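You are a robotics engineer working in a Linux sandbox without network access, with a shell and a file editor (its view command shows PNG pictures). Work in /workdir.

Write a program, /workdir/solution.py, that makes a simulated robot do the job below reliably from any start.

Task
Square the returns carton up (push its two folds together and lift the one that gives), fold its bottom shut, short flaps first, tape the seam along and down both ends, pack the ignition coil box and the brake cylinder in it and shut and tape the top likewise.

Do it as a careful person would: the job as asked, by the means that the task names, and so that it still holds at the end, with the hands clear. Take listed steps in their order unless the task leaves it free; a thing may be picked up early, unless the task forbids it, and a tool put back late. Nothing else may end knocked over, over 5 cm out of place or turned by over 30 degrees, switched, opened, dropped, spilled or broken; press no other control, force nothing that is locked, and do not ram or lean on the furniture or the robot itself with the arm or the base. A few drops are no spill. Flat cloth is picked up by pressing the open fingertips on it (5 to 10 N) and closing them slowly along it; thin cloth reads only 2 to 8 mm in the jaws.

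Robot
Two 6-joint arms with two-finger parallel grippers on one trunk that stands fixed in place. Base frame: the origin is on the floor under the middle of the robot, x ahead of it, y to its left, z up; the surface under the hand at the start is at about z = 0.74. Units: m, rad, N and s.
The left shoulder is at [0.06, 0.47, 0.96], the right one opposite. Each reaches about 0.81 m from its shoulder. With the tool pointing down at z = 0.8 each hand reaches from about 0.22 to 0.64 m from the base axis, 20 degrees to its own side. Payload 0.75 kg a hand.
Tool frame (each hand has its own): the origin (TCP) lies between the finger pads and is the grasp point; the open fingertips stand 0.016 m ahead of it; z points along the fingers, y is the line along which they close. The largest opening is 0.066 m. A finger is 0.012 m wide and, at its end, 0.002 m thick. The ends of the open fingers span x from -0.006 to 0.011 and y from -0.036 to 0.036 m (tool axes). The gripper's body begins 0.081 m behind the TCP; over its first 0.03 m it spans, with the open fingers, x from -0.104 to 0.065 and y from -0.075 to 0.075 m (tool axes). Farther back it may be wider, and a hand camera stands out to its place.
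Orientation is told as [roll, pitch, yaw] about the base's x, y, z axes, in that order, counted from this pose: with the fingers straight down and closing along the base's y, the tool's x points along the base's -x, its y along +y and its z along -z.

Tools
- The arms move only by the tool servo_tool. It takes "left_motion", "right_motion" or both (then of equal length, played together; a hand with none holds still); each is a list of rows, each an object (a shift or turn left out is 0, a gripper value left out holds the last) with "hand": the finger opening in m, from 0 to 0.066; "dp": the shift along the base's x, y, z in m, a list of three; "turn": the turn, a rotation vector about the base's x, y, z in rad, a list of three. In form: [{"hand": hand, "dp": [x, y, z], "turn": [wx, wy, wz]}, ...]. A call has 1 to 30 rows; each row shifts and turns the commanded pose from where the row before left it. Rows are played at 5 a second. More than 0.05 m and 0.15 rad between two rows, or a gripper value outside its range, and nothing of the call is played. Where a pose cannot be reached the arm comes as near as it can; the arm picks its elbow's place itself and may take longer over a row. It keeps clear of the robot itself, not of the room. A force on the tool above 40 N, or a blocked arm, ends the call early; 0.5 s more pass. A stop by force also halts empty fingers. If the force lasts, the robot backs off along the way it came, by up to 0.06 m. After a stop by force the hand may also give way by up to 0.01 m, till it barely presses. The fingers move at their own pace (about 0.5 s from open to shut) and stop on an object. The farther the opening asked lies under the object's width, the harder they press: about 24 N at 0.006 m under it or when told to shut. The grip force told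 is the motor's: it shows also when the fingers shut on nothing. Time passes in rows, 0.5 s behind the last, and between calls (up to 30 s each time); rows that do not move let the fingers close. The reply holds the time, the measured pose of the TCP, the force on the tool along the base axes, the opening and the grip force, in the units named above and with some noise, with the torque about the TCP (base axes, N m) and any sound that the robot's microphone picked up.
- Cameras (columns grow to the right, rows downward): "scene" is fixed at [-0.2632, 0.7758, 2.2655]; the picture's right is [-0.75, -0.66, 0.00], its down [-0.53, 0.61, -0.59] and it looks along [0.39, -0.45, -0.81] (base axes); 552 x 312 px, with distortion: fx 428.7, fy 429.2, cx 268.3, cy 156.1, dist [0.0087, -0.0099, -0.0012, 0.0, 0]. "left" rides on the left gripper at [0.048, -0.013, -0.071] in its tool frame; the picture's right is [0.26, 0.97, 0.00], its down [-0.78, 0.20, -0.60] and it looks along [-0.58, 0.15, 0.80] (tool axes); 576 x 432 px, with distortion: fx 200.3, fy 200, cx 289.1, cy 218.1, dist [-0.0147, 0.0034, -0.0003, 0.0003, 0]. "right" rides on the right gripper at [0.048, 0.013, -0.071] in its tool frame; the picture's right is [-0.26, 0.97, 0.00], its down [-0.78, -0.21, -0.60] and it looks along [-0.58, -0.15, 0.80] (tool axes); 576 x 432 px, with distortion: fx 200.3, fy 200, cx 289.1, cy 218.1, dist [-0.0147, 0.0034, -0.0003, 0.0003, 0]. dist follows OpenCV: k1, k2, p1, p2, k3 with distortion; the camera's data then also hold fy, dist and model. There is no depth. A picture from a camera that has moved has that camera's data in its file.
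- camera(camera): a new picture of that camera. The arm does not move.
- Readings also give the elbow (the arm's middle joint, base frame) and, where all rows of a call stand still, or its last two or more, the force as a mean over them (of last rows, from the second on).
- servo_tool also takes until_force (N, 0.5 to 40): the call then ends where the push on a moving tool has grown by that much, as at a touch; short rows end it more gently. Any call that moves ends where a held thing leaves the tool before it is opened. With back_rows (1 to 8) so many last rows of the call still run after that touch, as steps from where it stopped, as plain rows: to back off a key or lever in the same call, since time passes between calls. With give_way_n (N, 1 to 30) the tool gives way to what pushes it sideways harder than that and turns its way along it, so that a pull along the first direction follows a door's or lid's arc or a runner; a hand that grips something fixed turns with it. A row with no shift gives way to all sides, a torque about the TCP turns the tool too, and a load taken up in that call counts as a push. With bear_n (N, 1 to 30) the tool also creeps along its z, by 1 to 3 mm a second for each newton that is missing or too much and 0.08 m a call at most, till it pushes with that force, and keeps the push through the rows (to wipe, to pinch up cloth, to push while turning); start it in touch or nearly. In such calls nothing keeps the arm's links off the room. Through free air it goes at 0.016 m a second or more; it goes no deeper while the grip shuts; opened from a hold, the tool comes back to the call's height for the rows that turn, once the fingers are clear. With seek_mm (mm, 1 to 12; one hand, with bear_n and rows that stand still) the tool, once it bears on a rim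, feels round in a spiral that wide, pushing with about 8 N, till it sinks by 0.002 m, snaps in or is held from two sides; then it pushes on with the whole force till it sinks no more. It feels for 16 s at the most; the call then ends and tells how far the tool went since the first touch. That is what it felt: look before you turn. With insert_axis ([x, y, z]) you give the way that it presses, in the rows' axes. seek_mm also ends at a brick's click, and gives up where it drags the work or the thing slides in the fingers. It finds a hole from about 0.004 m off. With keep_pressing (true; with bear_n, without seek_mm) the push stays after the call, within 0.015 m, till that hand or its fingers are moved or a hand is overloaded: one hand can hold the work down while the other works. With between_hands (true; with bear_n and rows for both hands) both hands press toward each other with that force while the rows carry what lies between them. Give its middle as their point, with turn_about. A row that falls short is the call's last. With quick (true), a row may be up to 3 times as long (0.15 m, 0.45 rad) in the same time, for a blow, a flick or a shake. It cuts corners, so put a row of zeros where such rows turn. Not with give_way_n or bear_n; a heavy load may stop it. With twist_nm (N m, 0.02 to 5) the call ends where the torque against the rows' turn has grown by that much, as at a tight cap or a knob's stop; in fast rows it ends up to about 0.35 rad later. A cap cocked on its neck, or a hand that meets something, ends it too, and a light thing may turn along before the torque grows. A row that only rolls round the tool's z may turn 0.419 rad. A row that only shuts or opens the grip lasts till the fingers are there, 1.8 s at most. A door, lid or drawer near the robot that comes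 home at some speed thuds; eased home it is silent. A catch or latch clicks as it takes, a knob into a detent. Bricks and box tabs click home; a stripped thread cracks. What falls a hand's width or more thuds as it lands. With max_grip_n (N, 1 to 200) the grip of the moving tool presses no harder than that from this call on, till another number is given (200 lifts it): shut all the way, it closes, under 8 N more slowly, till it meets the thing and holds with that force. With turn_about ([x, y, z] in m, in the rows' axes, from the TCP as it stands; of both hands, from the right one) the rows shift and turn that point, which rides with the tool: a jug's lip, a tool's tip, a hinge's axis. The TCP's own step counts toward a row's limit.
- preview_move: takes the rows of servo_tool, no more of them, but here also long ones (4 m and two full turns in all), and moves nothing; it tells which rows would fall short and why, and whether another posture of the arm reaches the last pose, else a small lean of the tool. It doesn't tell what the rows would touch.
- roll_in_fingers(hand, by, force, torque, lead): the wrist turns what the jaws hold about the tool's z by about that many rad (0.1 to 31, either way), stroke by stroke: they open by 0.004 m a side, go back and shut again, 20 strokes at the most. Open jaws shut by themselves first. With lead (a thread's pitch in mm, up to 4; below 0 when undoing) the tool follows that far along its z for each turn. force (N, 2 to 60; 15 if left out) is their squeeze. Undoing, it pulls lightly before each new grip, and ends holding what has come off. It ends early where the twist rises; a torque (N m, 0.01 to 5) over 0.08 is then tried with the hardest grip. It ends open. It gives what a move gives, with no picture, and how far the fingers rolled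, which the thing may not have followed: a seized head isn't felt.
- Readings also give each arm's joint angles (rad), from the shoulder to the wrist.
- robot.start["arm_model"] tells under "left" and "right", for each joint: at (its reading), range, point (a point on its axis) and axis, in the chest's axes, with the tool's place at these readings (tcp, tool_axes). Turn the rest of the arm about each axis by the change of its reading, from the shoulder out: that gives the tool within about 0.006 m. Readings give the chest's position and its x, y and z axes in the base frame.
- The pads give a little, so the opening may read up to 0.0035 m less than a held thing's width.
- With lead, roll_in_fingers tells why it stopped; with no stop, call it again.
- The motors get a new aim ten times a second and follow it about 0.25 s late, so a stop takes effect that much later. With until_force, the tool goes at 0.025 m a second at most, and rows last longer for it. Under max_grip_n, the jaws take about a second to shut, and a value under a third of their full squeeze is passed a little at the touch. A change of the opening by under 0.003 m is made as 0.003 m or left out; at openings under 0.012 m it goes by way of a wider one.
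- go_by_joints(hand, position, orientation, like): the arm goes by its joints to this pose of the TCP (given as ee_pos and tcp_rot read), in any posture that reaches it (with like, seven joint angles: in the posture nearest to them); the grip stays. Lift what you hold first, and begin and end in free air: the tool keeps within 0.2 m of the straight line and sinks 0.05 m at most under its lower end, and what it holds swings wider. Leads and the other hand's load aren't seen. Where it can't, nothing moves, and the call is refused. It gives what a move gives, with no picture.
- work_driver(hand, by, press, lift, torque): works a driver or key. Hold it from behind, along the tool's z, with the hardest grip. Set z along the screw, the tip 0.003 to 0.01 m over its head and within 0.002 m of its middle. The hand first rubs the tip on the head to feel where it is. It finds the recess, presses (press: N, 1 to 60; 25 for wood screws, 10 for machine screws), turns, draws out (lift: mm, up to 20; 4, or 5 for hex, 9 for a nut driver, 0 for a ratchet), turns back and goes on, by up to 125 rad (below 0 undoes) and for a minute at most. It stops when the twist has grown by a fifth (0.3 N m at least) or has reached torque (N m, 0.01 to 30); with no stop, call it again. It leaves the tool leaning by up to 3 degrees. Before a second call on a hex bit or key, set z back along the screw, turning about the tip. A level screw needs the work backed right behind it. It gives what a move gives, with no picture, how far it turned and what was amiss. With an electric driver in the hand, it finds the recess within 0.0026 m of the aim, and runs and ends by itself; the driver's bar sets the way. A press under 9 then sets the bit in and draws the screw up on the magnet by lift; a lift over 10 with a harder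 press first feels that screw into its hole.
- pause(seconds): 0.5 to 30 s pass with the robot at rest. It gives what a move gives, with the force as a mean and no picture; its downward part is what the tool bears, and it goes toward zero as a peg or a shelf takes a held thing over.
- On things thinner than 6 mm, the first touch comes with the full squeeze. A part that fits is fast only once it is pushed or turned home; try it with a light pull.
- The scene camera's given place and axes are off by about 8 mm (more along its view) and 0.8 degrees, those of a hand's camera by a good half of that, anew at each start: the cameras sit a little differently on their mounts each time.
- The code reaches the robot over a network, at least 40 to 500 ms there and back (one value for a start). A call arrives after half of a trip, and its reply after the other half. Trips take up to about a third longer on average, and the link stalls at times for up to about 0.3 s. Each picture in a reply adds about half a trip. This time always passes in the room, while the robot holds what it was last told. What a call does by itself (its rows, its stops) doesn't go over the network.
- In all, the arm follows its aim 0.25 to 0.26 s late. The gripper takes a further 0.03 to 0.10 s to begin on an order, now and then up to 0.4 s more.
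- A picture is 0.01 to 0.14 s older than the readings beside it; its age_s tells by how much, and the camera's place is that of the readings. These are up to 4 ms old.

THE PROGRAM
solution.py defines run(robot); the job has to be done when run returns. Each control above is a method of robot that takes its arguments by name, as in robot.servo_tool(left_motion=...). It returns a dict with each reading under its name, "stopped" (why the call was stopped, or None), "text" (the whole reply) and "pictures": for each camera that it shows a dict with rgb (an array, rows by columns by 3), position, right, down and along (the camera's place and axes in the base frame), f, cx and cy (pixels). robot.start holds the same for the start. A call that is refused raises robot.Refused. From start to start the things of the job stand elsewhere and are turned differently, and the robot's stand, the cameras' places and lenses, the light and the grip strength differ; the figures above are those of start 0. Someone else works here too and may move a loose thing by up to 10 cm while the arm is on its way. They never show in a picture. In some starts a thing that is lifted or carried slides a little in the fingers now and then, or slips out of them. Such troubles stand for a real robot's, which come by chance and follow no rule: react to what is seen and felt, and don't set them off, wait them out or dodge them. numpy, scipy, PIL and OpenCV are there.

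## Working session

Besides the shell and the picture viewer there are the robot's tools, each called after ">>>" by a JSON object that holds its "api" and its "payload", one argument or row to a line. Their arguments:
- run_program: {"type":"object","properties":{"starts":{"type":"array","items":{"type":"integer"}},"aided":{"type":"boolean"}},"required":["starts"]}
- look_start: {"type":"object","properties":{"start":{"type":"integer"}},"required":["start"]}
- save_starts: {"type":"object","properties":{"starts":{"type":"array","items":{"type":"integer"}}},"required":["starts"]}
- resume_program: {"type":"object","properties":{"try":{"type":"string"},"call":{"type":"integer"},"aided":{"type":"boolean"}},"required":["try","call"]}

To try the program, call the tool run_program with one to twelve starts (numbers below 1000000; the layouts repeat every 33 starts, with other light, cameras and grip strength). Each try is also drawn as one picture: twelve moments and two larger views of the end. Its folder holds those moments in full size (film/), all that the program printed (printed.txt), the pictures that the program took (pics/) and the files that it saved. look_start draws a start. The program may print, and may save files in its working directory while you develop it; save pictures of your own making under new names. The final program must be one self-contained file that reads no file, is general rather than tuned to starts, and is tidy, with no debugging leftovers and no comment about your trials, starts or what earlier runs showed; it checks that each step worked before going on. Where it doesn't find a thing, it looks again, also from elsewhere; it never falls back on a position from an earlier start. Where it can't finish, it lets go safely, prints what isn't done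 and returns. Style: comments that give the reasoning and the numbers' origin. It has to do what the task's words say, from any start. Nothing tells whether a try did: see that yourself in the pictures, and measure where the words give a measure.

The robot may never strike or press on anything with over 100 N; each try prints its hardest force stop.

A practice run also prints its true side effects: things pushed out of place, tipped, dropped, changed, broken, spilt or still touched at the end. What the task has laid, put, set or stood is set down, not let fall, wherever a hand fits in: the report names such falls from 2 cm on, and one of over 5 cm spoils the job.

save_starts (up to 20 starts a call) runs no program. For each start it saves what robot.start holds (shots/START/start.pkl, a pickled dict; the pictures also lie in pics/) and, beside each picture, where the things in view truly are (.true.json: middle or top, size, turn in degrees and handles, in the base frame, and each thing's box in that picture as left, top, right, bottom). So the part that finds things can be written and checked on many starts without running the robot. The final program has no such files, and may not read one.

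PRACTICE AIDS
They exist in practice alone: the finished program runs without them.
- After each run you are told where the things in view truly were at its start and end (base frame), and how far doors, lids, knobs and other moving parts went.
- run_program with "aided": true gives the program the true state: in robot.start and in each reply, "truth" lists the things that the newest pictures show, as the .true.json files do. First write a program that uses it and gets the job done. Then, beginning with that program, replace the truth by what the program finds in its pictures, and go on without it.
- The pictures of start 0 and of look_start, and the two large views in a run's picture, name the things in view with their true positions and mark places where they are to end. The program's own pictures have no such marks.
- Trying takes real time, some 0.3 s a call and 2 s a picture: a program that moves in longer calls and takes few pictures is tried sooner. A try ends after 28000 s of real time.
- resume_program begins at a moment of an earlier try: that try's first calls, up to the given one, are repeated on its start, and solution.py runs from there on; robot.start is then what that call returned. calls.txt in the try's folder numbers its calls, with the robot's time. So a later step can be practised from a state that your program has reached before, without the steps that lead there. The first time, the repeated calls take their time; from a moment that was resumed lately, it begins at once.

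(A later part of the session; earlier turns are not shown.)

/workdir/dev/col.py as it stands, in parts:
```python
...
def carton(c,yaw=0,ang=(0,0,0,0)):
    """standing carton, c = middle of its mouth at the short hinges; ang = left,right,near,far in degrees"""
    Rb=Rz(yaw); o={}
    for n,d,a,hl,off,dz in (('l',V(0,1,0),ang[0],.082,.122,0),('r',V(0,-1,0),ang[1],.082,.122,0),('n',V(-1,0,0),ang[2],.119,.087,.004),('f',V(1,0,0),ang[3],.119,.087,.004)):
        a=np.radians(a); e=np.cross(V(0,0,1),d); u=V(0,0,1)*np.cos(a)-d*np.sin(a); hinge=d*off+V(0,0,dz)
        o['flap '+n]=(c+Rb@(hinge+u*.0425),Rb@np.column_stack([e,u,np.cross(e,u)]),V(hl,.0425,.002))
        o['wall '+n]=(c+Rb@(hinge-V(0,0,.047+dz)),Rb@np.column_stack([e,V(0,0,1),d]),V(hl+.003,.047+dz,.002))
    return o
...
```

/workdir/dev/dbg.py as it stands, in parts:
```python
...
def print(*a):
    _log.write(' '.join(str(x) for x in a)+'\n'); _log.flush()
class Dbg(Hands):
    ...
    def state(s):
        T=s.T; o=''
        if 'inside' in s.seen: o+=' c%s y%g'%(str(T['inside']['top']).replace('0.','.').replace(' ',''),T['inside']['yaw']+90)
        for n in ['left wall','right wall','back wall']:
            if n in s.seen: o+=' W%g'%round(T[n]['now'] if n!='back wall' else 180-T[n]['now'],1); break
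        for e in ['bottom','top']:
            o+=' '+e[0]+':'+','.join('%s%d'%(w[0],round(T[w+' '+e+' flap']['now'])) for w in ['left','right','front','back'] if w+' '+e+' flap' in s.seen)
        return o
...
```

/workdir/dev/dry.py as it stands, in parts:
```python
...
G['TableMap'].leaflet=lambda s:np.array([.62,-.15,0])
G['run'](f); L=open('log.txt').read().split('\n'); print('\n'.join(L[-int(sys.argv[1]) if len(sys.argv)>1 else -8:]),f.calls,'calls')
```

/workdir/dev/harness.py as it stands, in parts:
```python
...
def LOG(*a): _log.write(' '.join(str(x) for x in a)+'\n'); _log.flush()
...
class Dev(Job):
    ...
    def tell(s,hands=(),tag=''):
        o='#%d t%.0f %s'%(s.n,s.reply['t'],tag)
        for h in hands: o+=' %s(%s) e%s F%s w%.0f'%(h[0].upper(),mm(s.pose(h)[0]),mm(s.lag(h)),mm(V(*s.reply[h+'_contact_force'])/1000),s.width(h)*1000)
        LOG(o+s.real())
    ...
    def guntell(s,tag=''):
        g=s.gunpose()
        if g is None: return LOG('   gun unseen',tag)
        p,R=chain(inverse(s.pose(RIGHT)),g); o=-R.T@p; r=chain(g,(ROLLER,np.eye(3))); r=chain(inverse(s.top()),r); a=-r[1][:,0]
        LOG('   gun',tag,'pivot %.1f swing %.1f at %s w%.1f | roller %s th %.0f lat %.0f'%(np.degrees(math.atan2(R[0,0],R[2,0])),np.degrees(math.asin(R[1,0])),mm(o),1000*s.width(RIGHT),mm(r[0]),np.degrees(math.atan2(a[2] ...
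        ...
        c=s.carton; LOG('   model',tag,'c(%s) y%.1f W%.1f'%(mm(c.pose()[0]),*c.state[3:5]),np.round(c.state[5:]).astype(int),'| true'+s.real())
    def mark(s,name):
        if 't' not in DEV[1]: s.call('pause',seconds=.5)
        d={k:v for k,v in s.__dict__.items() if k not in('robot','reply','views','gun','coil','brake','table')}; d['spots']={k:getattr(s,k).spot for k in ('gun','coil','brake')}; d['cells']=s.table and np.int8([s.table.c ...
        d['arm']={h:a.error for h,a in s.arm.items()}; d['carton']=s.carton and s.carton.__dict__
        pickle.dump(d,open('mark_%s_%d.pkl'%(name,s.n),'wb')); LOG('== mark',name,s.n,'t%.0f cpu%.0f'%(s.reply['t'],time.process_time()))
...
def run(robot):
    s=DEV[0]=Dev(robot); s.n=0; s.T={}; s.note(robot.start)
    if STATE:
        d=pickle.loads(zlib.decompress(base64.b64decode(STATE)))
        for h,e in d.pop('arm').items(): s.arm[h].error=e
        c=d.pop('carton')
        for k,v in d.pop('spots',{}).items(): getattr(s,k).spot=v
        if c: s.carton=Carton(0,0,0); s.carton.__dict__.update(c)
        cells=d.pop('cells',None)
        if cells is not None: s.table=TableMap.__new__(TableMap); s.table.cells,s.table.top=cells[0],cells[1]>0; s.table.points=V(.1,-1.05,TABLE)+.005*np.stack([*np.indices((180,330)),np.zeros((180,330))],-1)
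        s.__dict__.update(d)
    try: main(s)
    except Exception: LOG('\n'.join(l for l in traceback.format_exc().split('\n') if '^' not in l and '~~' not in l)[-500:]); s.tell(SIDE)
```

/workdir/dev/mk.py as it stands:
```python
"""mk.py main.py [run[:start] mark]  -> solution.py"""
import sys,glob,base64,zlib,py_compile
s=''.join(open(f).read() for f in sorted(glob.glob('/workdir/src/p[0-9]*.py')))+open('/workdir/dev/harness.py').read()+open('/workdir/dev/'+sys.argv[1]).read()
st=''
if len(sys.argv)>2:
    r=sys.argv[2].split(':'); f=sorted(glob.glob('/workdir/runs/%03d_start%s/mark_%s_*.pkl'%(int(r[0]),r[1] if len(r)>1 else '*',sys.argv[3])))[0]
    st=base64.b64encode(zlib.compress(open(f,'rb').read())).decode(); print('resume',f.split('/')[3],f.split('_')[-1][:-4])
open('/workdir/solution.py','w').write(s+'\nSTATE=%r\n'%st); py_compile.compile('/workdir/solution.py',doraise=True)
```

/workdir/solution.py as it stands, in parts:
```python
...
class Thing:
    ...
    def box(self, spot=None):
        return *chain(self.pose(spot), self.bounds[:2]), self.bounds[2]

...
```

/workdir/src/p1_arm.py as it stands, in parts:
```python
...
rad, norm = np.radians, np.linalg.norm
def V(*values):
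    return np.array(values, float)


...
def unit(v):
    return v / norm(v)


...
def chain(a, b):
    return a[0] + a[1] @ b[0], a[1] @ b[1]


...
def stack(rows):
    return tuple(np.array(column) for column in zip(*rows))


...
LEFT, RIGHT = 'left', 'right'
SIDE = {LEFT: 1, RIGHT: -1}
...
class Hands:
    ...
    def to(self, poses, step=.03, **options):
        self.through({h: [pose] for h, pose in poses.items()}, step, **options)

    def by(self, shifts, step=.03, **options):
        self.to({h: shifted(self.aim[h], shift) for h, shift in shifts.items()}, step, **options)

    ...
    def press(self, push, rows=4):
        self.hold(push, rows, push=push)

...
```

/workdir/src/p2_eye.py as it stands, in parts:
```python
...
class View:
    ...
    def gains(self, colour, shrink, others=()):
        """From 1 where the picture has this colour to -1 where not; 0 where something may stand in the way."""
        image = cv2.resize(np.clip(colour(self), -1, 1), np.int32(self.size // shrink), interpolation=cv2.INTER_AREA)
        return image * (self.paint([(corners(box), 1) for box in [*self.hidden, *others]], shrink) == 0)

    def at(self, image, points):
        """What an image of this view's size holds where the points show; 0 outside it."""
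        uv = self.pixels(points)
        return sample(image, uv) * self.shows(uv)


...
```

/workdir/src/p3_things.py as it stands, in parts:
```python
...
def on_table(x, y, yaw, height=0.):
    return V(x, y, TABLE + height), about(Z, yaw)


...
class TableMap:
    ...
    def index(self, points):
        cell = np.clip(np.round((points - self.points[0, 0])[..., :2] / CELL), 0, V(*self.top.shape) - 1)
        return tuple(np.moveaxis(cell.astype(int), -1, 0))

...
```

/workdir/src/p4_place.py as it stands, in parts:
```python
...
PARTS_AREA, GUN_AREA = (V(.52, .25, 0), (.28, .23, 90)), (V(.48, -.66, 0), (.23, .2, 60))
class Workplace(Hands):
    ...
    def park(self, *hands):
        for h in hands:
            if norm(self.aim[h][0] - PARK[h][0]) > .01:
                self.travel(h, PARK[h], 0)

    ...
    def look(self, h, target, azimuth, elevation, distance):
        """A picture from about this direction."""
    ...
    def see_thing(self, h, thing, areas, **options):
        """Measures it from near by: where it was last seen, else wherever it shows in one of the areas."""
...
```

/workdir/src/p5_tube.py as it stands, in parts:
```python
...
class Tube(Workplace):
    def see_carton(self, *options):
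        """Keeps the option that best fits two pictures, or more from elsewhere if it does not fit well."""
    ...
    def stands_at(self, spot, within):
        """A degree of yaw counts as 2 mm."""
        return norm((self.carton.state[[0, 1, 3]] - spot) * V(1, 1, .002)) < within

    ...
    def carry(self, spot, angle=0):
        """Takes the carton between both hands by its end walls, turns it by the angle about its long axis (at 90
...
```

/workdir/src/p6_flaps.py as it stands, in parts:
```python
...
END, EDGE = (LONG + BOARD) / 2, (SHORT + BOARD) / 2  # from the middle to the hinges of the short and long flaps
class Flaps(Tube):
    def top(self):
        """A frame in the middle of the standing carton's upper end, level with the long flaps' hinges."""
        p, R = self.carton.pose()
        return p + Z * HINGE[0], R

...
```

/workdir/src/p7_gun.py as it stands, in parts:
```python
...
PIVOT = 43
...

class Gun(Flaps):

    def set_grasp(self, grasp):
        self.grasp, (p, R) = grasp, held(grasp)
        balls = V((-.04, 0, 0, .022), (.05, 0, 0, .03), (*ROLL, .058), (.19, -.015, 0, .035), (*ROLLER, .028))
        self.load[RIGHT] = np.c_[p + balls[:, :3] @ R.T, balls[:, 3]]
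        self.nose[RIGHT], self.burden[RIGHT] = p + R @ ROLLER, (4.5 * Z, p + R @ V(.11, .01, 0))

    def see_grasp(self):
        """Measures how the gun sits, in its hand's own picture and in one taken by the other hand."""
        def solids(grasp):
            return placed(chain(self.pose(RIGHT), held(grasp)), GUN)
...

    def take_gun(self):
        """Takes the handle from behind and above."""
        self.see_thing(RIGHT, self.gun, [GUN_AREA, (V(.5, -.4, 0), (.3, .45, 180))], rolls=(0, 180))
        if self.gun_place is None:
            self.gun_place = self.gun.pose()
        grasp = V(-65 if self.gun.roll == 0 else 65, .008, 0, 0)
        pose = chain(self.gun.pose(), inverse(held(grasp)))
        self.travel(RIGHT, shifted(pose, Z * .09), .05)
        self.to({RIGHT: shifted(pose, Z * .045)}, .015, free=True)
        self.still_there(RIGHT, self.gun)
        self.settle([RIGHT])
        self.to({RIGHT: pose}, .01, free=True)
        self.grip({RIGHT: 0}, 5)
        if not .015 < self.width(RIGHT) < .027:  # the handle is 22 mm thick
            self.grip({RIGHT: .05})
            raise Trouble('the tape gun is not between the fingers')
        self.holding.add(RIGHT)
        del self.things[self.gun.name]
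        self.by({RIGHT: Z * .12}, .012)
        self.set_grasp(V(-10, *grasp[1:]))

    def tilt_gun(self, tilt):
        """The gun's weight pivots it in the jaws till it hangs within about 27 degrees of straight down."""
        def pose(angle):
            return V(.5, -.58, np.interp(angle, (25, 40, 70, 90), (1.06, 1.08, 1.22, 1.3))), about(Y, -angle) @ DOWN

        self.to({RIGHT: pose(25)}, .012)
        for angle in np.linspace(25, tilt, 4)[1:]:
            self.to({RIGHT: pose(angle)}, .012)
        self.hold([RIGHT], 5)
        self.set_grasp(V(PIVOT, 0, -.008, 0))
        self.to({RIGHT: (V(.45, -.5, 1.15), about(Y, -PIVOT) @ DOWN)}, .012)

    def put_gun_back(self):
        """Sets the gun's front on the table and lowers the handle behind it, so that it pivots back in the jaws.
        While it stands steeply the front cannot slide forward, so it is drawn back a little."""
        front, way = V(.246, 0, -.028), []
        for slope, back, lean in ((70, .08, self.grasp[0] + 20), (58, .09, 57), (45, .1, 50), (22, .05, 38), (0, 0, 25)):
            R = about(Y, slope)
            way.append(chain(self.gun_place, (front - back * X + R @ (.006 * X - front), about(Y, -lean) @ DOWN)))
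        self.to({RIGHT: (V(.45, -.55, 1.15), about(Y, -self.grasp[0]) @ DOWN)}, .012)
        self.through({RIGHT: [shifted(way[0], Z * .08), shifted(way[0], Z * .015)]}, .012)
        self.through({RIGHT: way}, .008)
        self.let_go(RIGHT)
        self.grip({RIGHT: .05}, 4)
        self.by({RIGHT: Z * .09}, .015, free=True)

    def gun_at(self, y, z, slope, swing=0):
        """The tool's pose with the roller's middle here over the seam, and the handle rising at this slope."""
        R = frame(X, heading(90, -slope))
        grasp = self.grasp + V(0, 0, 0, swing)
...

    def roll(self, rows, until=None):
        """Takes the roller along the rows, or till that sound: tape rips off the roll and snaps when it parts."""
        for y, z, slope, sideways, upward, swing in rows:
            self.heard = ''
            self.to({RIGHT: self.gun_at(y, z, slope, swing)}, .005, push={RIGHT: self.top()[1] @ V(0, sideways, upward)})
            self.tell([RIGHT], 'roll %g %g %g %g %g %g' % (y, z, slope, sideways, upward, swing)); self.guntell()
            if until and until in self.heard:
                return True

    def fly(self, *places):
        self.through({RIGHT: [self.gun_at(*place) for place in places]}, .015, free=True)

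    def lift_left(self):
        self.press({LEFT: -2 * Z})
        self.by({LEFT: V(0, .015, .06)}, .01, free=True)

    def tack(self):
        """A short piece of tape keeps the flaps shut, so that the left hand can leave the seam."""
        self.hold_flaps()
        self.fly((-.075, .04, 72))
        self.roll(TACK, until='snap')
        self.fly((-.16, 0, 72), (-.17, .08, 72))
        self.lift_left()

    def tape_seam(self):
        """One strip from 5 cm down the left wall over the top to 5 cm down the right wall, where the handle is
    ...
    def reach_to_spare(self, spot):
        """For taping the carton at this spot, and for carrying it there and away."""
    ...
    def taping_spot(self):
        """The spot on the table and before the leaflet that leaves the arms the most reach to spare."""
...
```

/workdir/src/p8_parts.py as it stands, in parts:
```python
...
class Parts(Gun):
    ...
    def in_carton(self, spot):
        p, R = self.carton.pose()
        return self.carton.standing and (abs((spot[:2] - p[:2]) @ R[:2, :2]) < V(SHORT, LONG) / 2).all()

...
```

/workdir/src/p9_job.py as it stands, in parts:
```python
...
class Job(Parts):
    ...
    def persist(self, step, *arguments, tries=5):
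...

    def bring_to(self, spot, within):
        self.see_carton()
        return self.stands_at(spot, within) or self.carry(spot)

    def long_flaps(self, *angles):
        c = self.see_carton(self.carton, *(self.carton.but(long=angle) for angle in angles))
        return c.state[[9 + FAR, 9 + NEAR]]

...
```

View /workdir/view/a.png

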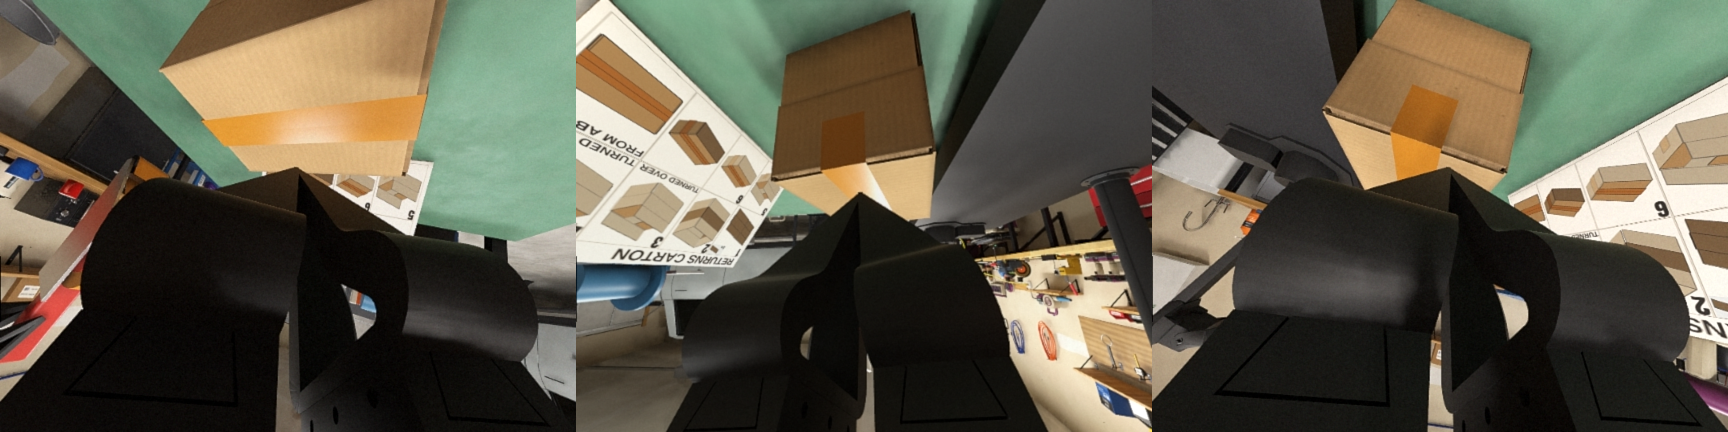

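```bash
cd /workdir && python3 - <<'E'
p='src/p7_gun.py'; s=open(p).read()
a=s.index("    def roll(self, rows"); b=s.index("    def fly(self")
s=s[:a]+'''    def roll(self, rows, until=None):
        """Takes the roller along the rows, or till that sound: tape rips off the roll and snaps when it parts.
        After a mishap the tape is torn off while the left hand still holds the carton down."""
        for y, z, slope, sideways, upward, swing in rows:
            self.heard = ''
            try:
                self.to({RIGHT: self.gun_at(y, z, slope, swing)}, .005, push={RIGHT: self.top()[1] @ V(0, sideways, upward)})
            except Trouble:
                self.press({LEFT: -15 * Z})
                self.fly((1.2 * y, z + .01, slope), (1.2 * y, .04, np.clip(slope, 60, 80)), (-.21, .08, 65))
                raise
            self.tell([RIGHT], 'roll %g %g %g %g %g %g' % (y, z, slope, sideways, upward, swing)); self.guntell()
            if until and until in self.heard:
                return True

'''+s[b:]
s+='''
    def tape_gaps(self):
        """The stretches where no picture shows tape on both sides of the middle. Tape is yellower than the board
        beside it, but not where it glares, hence the many directions."""
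        p, R = self.top()
        stretches = {'along the seam': (Z, [(0, y, .002) for y in np.linspace(-.11, .11, 12)])}
        for h, side in SIDE.items():
            stretches[f'down the {h} end'] = side * Y, [(0, side * END, -z) for z in (.012, .024, .036)]
        taped = {name: np.zeros(len(points), bool) for name, (_, points) in stretches.items()}
        for (turned, elevation, y), h in itertools.product(((95, 35, .1), (40, 62, 0), (60, 40, .08), (110, 65, .04)), SIDE):
            view = self.look(h, p + R @ Y * y * SIDE[h], 180 - turned * SIDE[h], elevation, .26)
            self.park(h)
            for name, (normal, points) in stretches.items():
                across = p + (V(*points) + V(-.06, -.008, .008, .06)[:, None, None] * X) @ R.T
                yellow, shown = view.at(view.yellow, across), view.at(view.gains(cardboard, 1), across) > 0
                if unit(view.pose[0] - across[1].mean(0)) @ R @ normal > .25:
                    taped[name] |= shown.all(0) & (yellow[1:3].min(0) - yellow[::3].max(0) > .2)
            LOG('  tape', *(''.join('.#'[int(b)] for b in t) for t in taped.values()))
            if all(found.all() for found in taped.values()):
                break
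        return [name for name, found in taped.items() if not found.all()]
'''
open(p,'w').write(s)
p='src/p9_job.py'; s=open(p).read()
a=s.index("    def bring_to"); b=s.index("    def long_flaps")
s=s[:a]+s[b:]
s+='''
    def place_for_taping(self):
        now, spot = self.see_carton().state[[0, 1, 3]], self.taping_spot()
        return self.stands_at(spot, .03) and self.reach_to_spare(now) > self.reach_to_spare(spot) / 2 or self.carry(spot)

    def lay_strip(self):
        if RIGHT not in self.holding:
            self.take_gun()
            self.tilt_gun()
        self.see_grasp()
        if self.grasp[0] < PIVOT - 5:
            self.tilt = min(self.tilt + PIVOT - self.grasp[0], 90)
            return self.tilt_gun()
        if self.long_flaps(54, 90).min() < 80:
            return self.tack()
        self.tape_seam()
        return True

    def return_gun(self):
        if RIGHT not in self.holding:
            self.see_gun()
            if self.gun.roll == 0 and norm(self.gun.pose()[0] - self.gun_place[0]) < .04:
                return True
            self.take_gun()
            self.tilt_gun()
        self.park(LEFT)
        self.put_gun_back()

    def seal(self):
        """Shuts and tapes the end that is up."""
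        if self.carton.state[9:].min() > 80 and self.long_flaps(54, 90).min() > 80:
            if not self.tape_gaps():
                return True
        else:
            self.persist(self.crease_flaps, tries=6)
        self.persist(self.place_for_taping)
        self.persist(self.lay_strip, tries=7)
        self.persist(self.return_gun)

    def steps(self):
        """What is to be done, the step that does it, its arguments, and how often it may look and act."""
        return [('finding the things', self.get_bearings, [itertools.cycle((0, -15, 15))], 3),
                ('making room beside the carton', self.clear_table, [self.coil], 7),
                ('making room beside the carton', self.clear_table, [self.brake], 7),
                ('squaring the carton', self.square_up, [itertools.cycle((.0084, .0074, .0094))], 12),
                ('standing it bottom up', self.stand_up, [0], 4),
                ('shutting and taping the bottom', self.seal, [], 4),
                ('turning it upright', self.stand_up, [90], 5),
                ('spreading the top flaps', self.spread_flaps, [], 4),
                ('packing the brake cylinder', self.pack, [self.brake, -.043, .056], 8),
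                ('packing the ignition coil box', self.pack, [self.coil, .014, .023], 8),
                ('shutting and taping the top', self.seal, [], 4)]

    def work(self, first=0):
        steps = self.steps()
        for i, (name, step, arguments, tries) in list(enumerate(steps))[first:]:
            self.stage(i, name)
            try:
                self.persist(step, *arguments, tries=tries)
            except Trouble as trouble:
                print(f'Stopped, since {trouble}. Not done:', ', '.join(dict.fromkeys(entry[0] for entry in steps[i:])))
                break
        self.stage(len(steps), 'end')
        with contextlib.suppress(Trouble):
            if RIGHT in self.holding:
                self.put_gun_back()
            self.park(*SIDE)
'''
open(p,'w').write(s)
p='src/p7_gun.py'; s=open(p).read()
s=s.replace("""    def take_gun(self):
        \"\"\"Takes the handle from behind and above.\"\"\"
        self.see_thing(RIGHT, self.gun, [GUN_AREA, (V(.5, -.4, 0), (.3, .45, 180))], rolls=(0, 180))
""","""    def see_gun(self):
        self.see_thing(RIGHT, self.gun, [GUN_AREA, (V(.5, -.4, 0), (.3, .45, 180))], rolls=(0, 180))

    def take_gun(self):
        \"\"\"Takes the handle from behind and above.\"\"\"
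        self.park(LEFT)
        self.see_gun()
""")
s=s.replace("def tilt_gun(self, tilt):","def tilt_gun(self):").replace("np.linspace(25, tilt, 4)","np.linspace(25, self.tilt, 4)")
s=s.replace("class Gun(Flaps):\n","class Gun(Flaps):\n\n    tilt = PIVOT + 27\n")
s=s.replace("""        self.by({RIGHT: Z * .09}, .015, free=True)

    def gun_at""","""        self.by({RIGHT: Z * .09}, .015, free=True)
        self.gun.spot, self.gun.roll = self.gun_place, 0
        self.things[self.gun.name] = self.gun.box()

    def gun_at""").replace("self.gun_place = self.gun.pose()","self.gun_place = self.gun.spot").replace("chain(self.gun_place, (front","chain(on_table(*self.gun_place, self.gun.height), (front")
open(p,'w').write(s)
p='src/p9_job.py'; s=open(p).read()
s=s.replace("norm(self.gun.pose()[0] - self.gun_place[0]) < .04","norm((self.gun.spot - self.gun_place) * V(1, 1, .002)) < .04")
open(p,'w').write(s)
p='dev/harness.py'; s=open(p).read()
s=s.replace("    def mark(s,name):","""    stop=99
    def stage(s,i,name):
        LOG('=====',i,name)
        if i>s.first: s.mark('s%d'%i)
        if i>=s.stop: raise SystemExit
    def mark(s,name):""")
s=s.replace("    try: main(s)\n","    try: main(s)\n    except SystemExit: pass\n")
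open(p,'w').write(s)
p='dev/dry.py'; s=open(p).read()
s=s.replace("G['run'](f)","""def _see(s,*o):
    hands=[h for h in G['SIDE'] if h not in s.holding]; t=s.carton.pose()[0]+G['Z']*.04
    for h,az in [(h,180-50*G['SIDE'][h]) for h in hands]+[('left',75)]*(len(hands)==1): s.look(h,t,az,46,.34)
    s.park(*hands); return s.carton
G['Tube'].see_carton=_see; G['Workplace'].still_there=lambda *a:None
G['Match'].best=lambda s,solids,x,*a:(x,1); G['Match'].covered=lambda *a:np.ones(500)
_tg=G['Gun'].tape_gaps; G['Gun'].tape_gaps=lambda s:_tg(s) and []
G['Parts'].see_packed=lambda s,p:[s.look(h,np.r_[s.carton.pose()[0][:2],.74],90*G['SIDE'][h],80,.36) for h in ('right','left')] and s.in_carton(p.spot)
def _tm(s,v):
    s.points=np.array([.1,-1.05,.74])+.005*np.stack([*np.indices((180,330)),np.zeros((180,330))],-1); s.top=(s.points[...,1]<.43)&(s.points[...,0]>.17); s.cells=s.top*1
G['TableMap'].__init__=_tm
_w=G['Hands'].width
G['Hands'].width=lambda s,h:_w(s,h) or {'take_gun':.022,'move_part':.05 if 'part' in sys._getframe(1).f_locals and sys._getframe(1).f_locals['part'] is s.coil else .033}.get(sys._getframe(1).f_code.co_name,0)
G['run'](f)""")
open(p,'w').write(s)
E
cd dev; cat > m5.py <<'E'
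def main(s):
    s.first=FIRST; s.stop=STOP; s.keep=KEEP; s.loud=False
    s.work(FIRST)
E
cat > go.sh <<'E'
#!/bin/bash
# go.sh first stop [run:start] [keep] : builds the whole job from stage 'first' (resumed from that run's mark) to stage 'stop'
cd /workdir/dev; (cat m5.py; echo "FIRST=$1; STOP=$2; KEEP=${4:-0}") > m6.py
if [ "$1" = 0 ]; then python3 mk.py m6.py; else python3 mk.py m6.py $3 s$1; fi
E
chmod +x go.sh; ./go.sh 0 99; time python3 dry.py 1000 | grep -v "roll\|gun unseen\|fold \|calib\|model" | cut -c1-200
```

```text
===== 0 finding the things
  survey tape gun [ 0.478 -0.64   0.   ] 1
  survey ignition coil box [ 0.461  0.373 14.   ] 1
  survey brake cylinder [ 0.409  0.245 80.   ] 1
===== 1 making room beside the carton
== mark s1 66 t99 cpu3
  find ignition coil box [ 0.461  0.373 14.   ] 1
  plan ignition coil box [ 0.461  0.373 14.   ] (array([0.34, 0.38, 0.  ]), np.float64(0.0214), array([ 0.,  0., -1.]))
  find ignition coil box [0.34 0.38 0.  ] 1
===== 2 making room beside the carton
== mark s2 87 t127 cpu4
  find brake cylinder [ 0.409  0.245 80.   ] 1
  plan brake cylinder [ 0.409  0.245 80.   ] (array([0.48, 0.4 , 0.  ]), np.float64(0.0218), array([ 0.,  0., -1.]))
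  find brake cylinder [0.48 0.4  0.  ] 1
===== 3 squaring the carton
== mark s3 108 t154 cpu5
===== 4 standing it bottom up
== mark s4 172 t281 cpu7
===== 5 shutting and taping the bottom
== mark s5 197 t340 cpu8
  find tape gun [ 0.478 -0.64   0.   ] 1
  see_grasp [43.  0. -8.  0.] 1.0
  see_grasp [43.  0. -8.  0.] 1.0
  find tape gun [ 0.478 -0.64   0.   ] 1
  tape ............ ... ...
  tape ............ ... ...
  tape ............ ... ...
  tape ............ ... ...
  tape ............ ... ...
  tape ............ ... ...
  tape ............ ... ...
  tape ............ ... ...
===== 6 turning it upright
== mark s6 395 t751 cpu16
===== 7 spreading the top flaps
== mark s7 423 t826 cpu17
===== 8 packing the brake cylinder
== mark s8 446 t895 cpu18
  find brake cylinder [0.48 0.4  0.  ] 1
  plan brake cylinder [0.48 0.4  0.  ] (array([ 0.322, -0.043,  0.   ]), np.float64(0.007), array([ 0.  , -0.17, -0.98]))
===== 9 packing the ignition coil box
== mark s9 484 t952 cpu20
  find ignition coil box [0.34 0.38 0.  ] 1
  plan ignition coil box [0.34 0.38 0.  ] (array([0.322, 0.014, 0.   ]), np.float64(0.0155), array([ 0.,  0., -1.]))
===== 10 shutting and taping the top
== mark s10 522 t1013 cpu22
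  find tape gun [ 0.478 -0.64   0.   ] 1
  see_grasp [43.  0. -8.  0.] 1.0
  see_grasp [43.  0. -8.  0.] 1.0
  find tape gun [ 0.478 -0.64   0.   ] 1
  tape ............ ... ...
  tape ............ ... ...
  tape ............ ... ...
  tape ............ ... ...
  tape ............ ... ...
  tape ............ ... ...
  tape ............ ... ...
  tape ............ ... ...
===== 11 end
== mark s11 721 t1435 cpu30
 721 calls
real	0m30.301s
user	0m29.855s
sys	0m0.291s
```

```bash
cd /workdir; ls; wc -l src/*.py; cat dev/go.sh; cat dev/l.sh; cat dev/harness.py
```

```text
__pycache__
dev
old
pics
runs
shots
solution.py
src
start0
view
  353 src/p1_arm.py
  277 src/p2_eye.py
  151 src/p3_things.py
  253 src/p4_place.py
  174 src/p5_tube.py
   82 src/p6_flaps.py
  197 src/p7_gun.py
  138 src/p8_parts.py
  160 src/p9_job.py
 1785 total
#!/bin/bash
# go.sh first stop [run:start] [keep] : builds the whole job from stage 'first' (resumed from that run's mark) to stage 'stop'
cd /workdir/dev; (cat m5.py; echo "FIRST=$1; STOP=$2; KEEP=${4:-0}") > m6.py
if [ "$1" = 0 ]; then python3 mk.py m6.py; else python3 mk.py m6.py $3 s$1; fi
#!/bin/bash
# l.sh [lines] : tail of the logs of the last run
d=$(ls -d /workdir/runs/* | tail -1); n=$(basename $d | cut -c1-3); for d in /workdir/runs/${n}_*; do echo == $(basename $d); cat $d/log.txt $d/printed.txt | tail -${1:-60} | cut -c1-${2:-260}; done

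# ======================= development only
import pickle, base64, traceback, time, zlib
np.set_printoptions(suppress=True,precision=4,linewidth=250)
_log=open('log.txt','w'); _n=[0]
def LOG(*a): _log.write(' '.join(str(x) for x in a)+'\n'); _log.flush()
def mm(v): return ','.join('%d'%round(1000*x) for x in v)
def TRACE(views,scene,points,edges,miss):
    boxes,poses=scene; _n[0]+=1
    for i,view in enumerate(views[:3]):
        im=view.rgb[:,:,::-1].copy(); k,n,uv,w,free=edges[i]; m=view.pixels(located(boxes,points,k),poses[i])
        for j in range(len(k)):
            cv2.circle(im,tuple(int(round(t)) for t in m[j]),1,((0,255,0) if free[j] else (255,255,0)) if w[j]>0 and abs(miss[i][j])<1.5 else (0,0,255) if free[j] else (255,0,255),-1)
        cv2.imwrite('fit%03d_%d.jpg'%(DEV[0].n,i),im)
DEV=[None,None]; RAW=[]
def SAVE(name,im): cv2.imwrite('%s%03d.jpg'%(name,DEV[0].n),im)
class Dev(Job):
    loud=False; raw=False
    def call(s,tool,**kw):
        r=super().call(tool,**kw); s.n+=1; s.note(r); DEV[1]=r
        x=[l for l in r['text'].split('\n') if l and not l.startswith(('taken','left_','right_','chest','t: ','truth')) and (s.raw or 'joints allow' not in l)]
        if x: LOG('  NOTE #%d'%s.n,[l[:300] for l in x])
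        return r
    def play(s,paths,*a,**k):
        super().play(paths,*a,**k)
        if s.loud: s.tell([h for h in SIDE if h in paths])
    def note(s,r):
        t=r.get('truth') or []; s.seen=[x['name'].replace('returns carton ','') for x in t]; s.T.update(zip(s.seen,t))
    def real(s):
        T=s.T; o=''
        if 'left wall' in s.seen and 'right wall' in s.seen:
            a,b=(V(*T[n]['centre']) for n in ('left wall','right wall')); o+=' c(%s) y%.1f'%(mm((a+b)/2),(np.degrees(math.atan2(*(a-b)[1::-1])))%180-90)
        else:
            for n in ('left wall','right wall','back wall'):
                if n in s.seen: o+=' %s(%s)'%(n[0],mm(T[n]['centre'])); break
        for n in ['left wall','right wall','back wall']:
            if n in s.seen: o+=' W%g'%round(T[n]['now'] if n!='back wall' else 180-T[n]['now'],1); break
        for e in ['bottom','top']:
            o+=' '+e[0]+':'+','.join('%s%d'%(w[0],round(T[w+' '+e+' flap']['now'])) for w in ['left','right','front','back'] if w+' '+e+' flap' in s.seen)
        return o
    def tell(s,hands=(),tag=''):
        o='#%d t%.0f %s'%(s.n,s.reply['t'],tag)
        for h in hands: o+=' %s(%s) e%s F%s w%.0f'%(h[0].upper(),mm(s.pose(h)[0]),mm(s.lag(h)),mm(V(*s.reply[h+'_contact_force'])/1000),s.width(h)*1000)
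        LOG(o+s.real())
    def dump(s,v):
        d={k:x for k,x in v.__dict__.items() if k not in('red','yellow','light','card')}; d['T']={k:s.T[k] for k in s.seen}; d['tool']={h:s.pose(h) for h in SIDE}; d['width']={h:s.width(h) for h in SIDE}
        pickle.dump(d,open('view%03d.pkl'%s.n,'wb')); return v
    keep=False
    def picture(s,c):
        v=super().picture(c)
        return s.dump(v) if s.keep else v
    def gunpose(s):
        if 'red tape gun' not in s.seen: return None
        g=s.T['red tape gun']; p,R=s.pose(RIGHT); c=V(*g['centre']); h=V(*g['handles'][0])
        e=unit(c-h); n=unit(np.cross(e,R[:,1])); gx=turn(-n*.1808)@e; return h,np.column_stack([gx,np.cross(n,gx),n])
    def guntell(s,tag=''):
        g=s.gunpose()
        if g is None: return LOG('   gun unseen',tag)
        p,R=chain(inverse(s.pose(RIGHT)),g); o=-R.T@p; r=chain(g,(ROLLER,np.eye(3))); r=chain(inverse(s.top()),r); a=-r[1][:,0]
        LOG('   gun',tag,'pivot %.1f swing %.1f at %s w%.1f | roller %s th %.0f lat %.0f'%(np.degrees(math.atan2(R[0,0],R[2,0])),np.degrees(math.asin(R[1,0])),mm(o),1000*s.width(RIGHT),mm(r[0]),np.degrees(math.atan2(a[2],-a[1])),np.degrees(a[0])))
    def model(s,tag=''):
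        c=s.carton; LOG('   model',tag,'c(%s) y%.1f W%.1f'%(mm(c.pose()[0]),*c.state[3:5]),np.round(c.state[5:]).astype(int),'| true'+s.real())
    stop=99
    def stage(s,i,name):
        LOG('=====',i,name)
        if i>s.first: s.mark('s%d'%i)
        if i>=s.stop: raise SystemExit
    def mark(s,name):
        if 't' not in DEV[1]: s.call('pause',seconds=.5)
        d={k:v for k,v in s.__dict__.items() if k not in('robot','reply','views','gun','coil','brake','table')}; d['spots']={k:getattr(s,k).spot for k in ('gun','coil','brake')}; d['cells']=s.table and np.int8([s.table.cells,s.table.top])
        d['arm']={h:a.error for h,a in s.arm.items()}; d['carton']=s.carton and s.carton.__dict__
        pickle.dump(d,open('mark_%s_%d.pkl'%(name,s.n),'wb')); LOG('== mark',name,s.n,'t%.0f cpu%.0f'%(s.reply['t'],time.process_time()))
def start_picture(robot): return dict(rgb=np.zeros((8,8,3),np.uint8),position=Z,right=X,down=Y,along=Z,f=1,cx=0,cy=0)
def run(robot):
    s=DEV[0]=Dev(robot); s.n=0; s.T={}; s.note(robot.start)
    if STATE:
        d=pickle.loads(zlib.decompress(base64.b64decode(STATE)))
        for h,e in d.pop('arm').items(): s.arm[h].error=e
        c=d.pop('carton')
        for k,v in d.pop('spots',{}).items(): getattr(s,k).spot=v
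        if c: s.carton=Carton(0,0,0); s.carton.__dict__.update(c)
        cells=d.pop('cells',None)
        if cells is not None: s.table=TableMap.__new__(TableMap); s.table.cells,s.table.top=cells[0],cells[1]>0; s.table.points=V(.1,-1.05,TABLE)+.005*np.stack([*np.indices((180,330)),np.zeros((180,330))],-1)
        s.__dict__.update(d)
    try: main(s)
    except SystemExit: pass
    except Exception: LOG('\n'.join(l for l in traceback.format_exc().split('\n') if '^' not in l and '~~' not in l)[-500:]); s.tell(SIDE)
```

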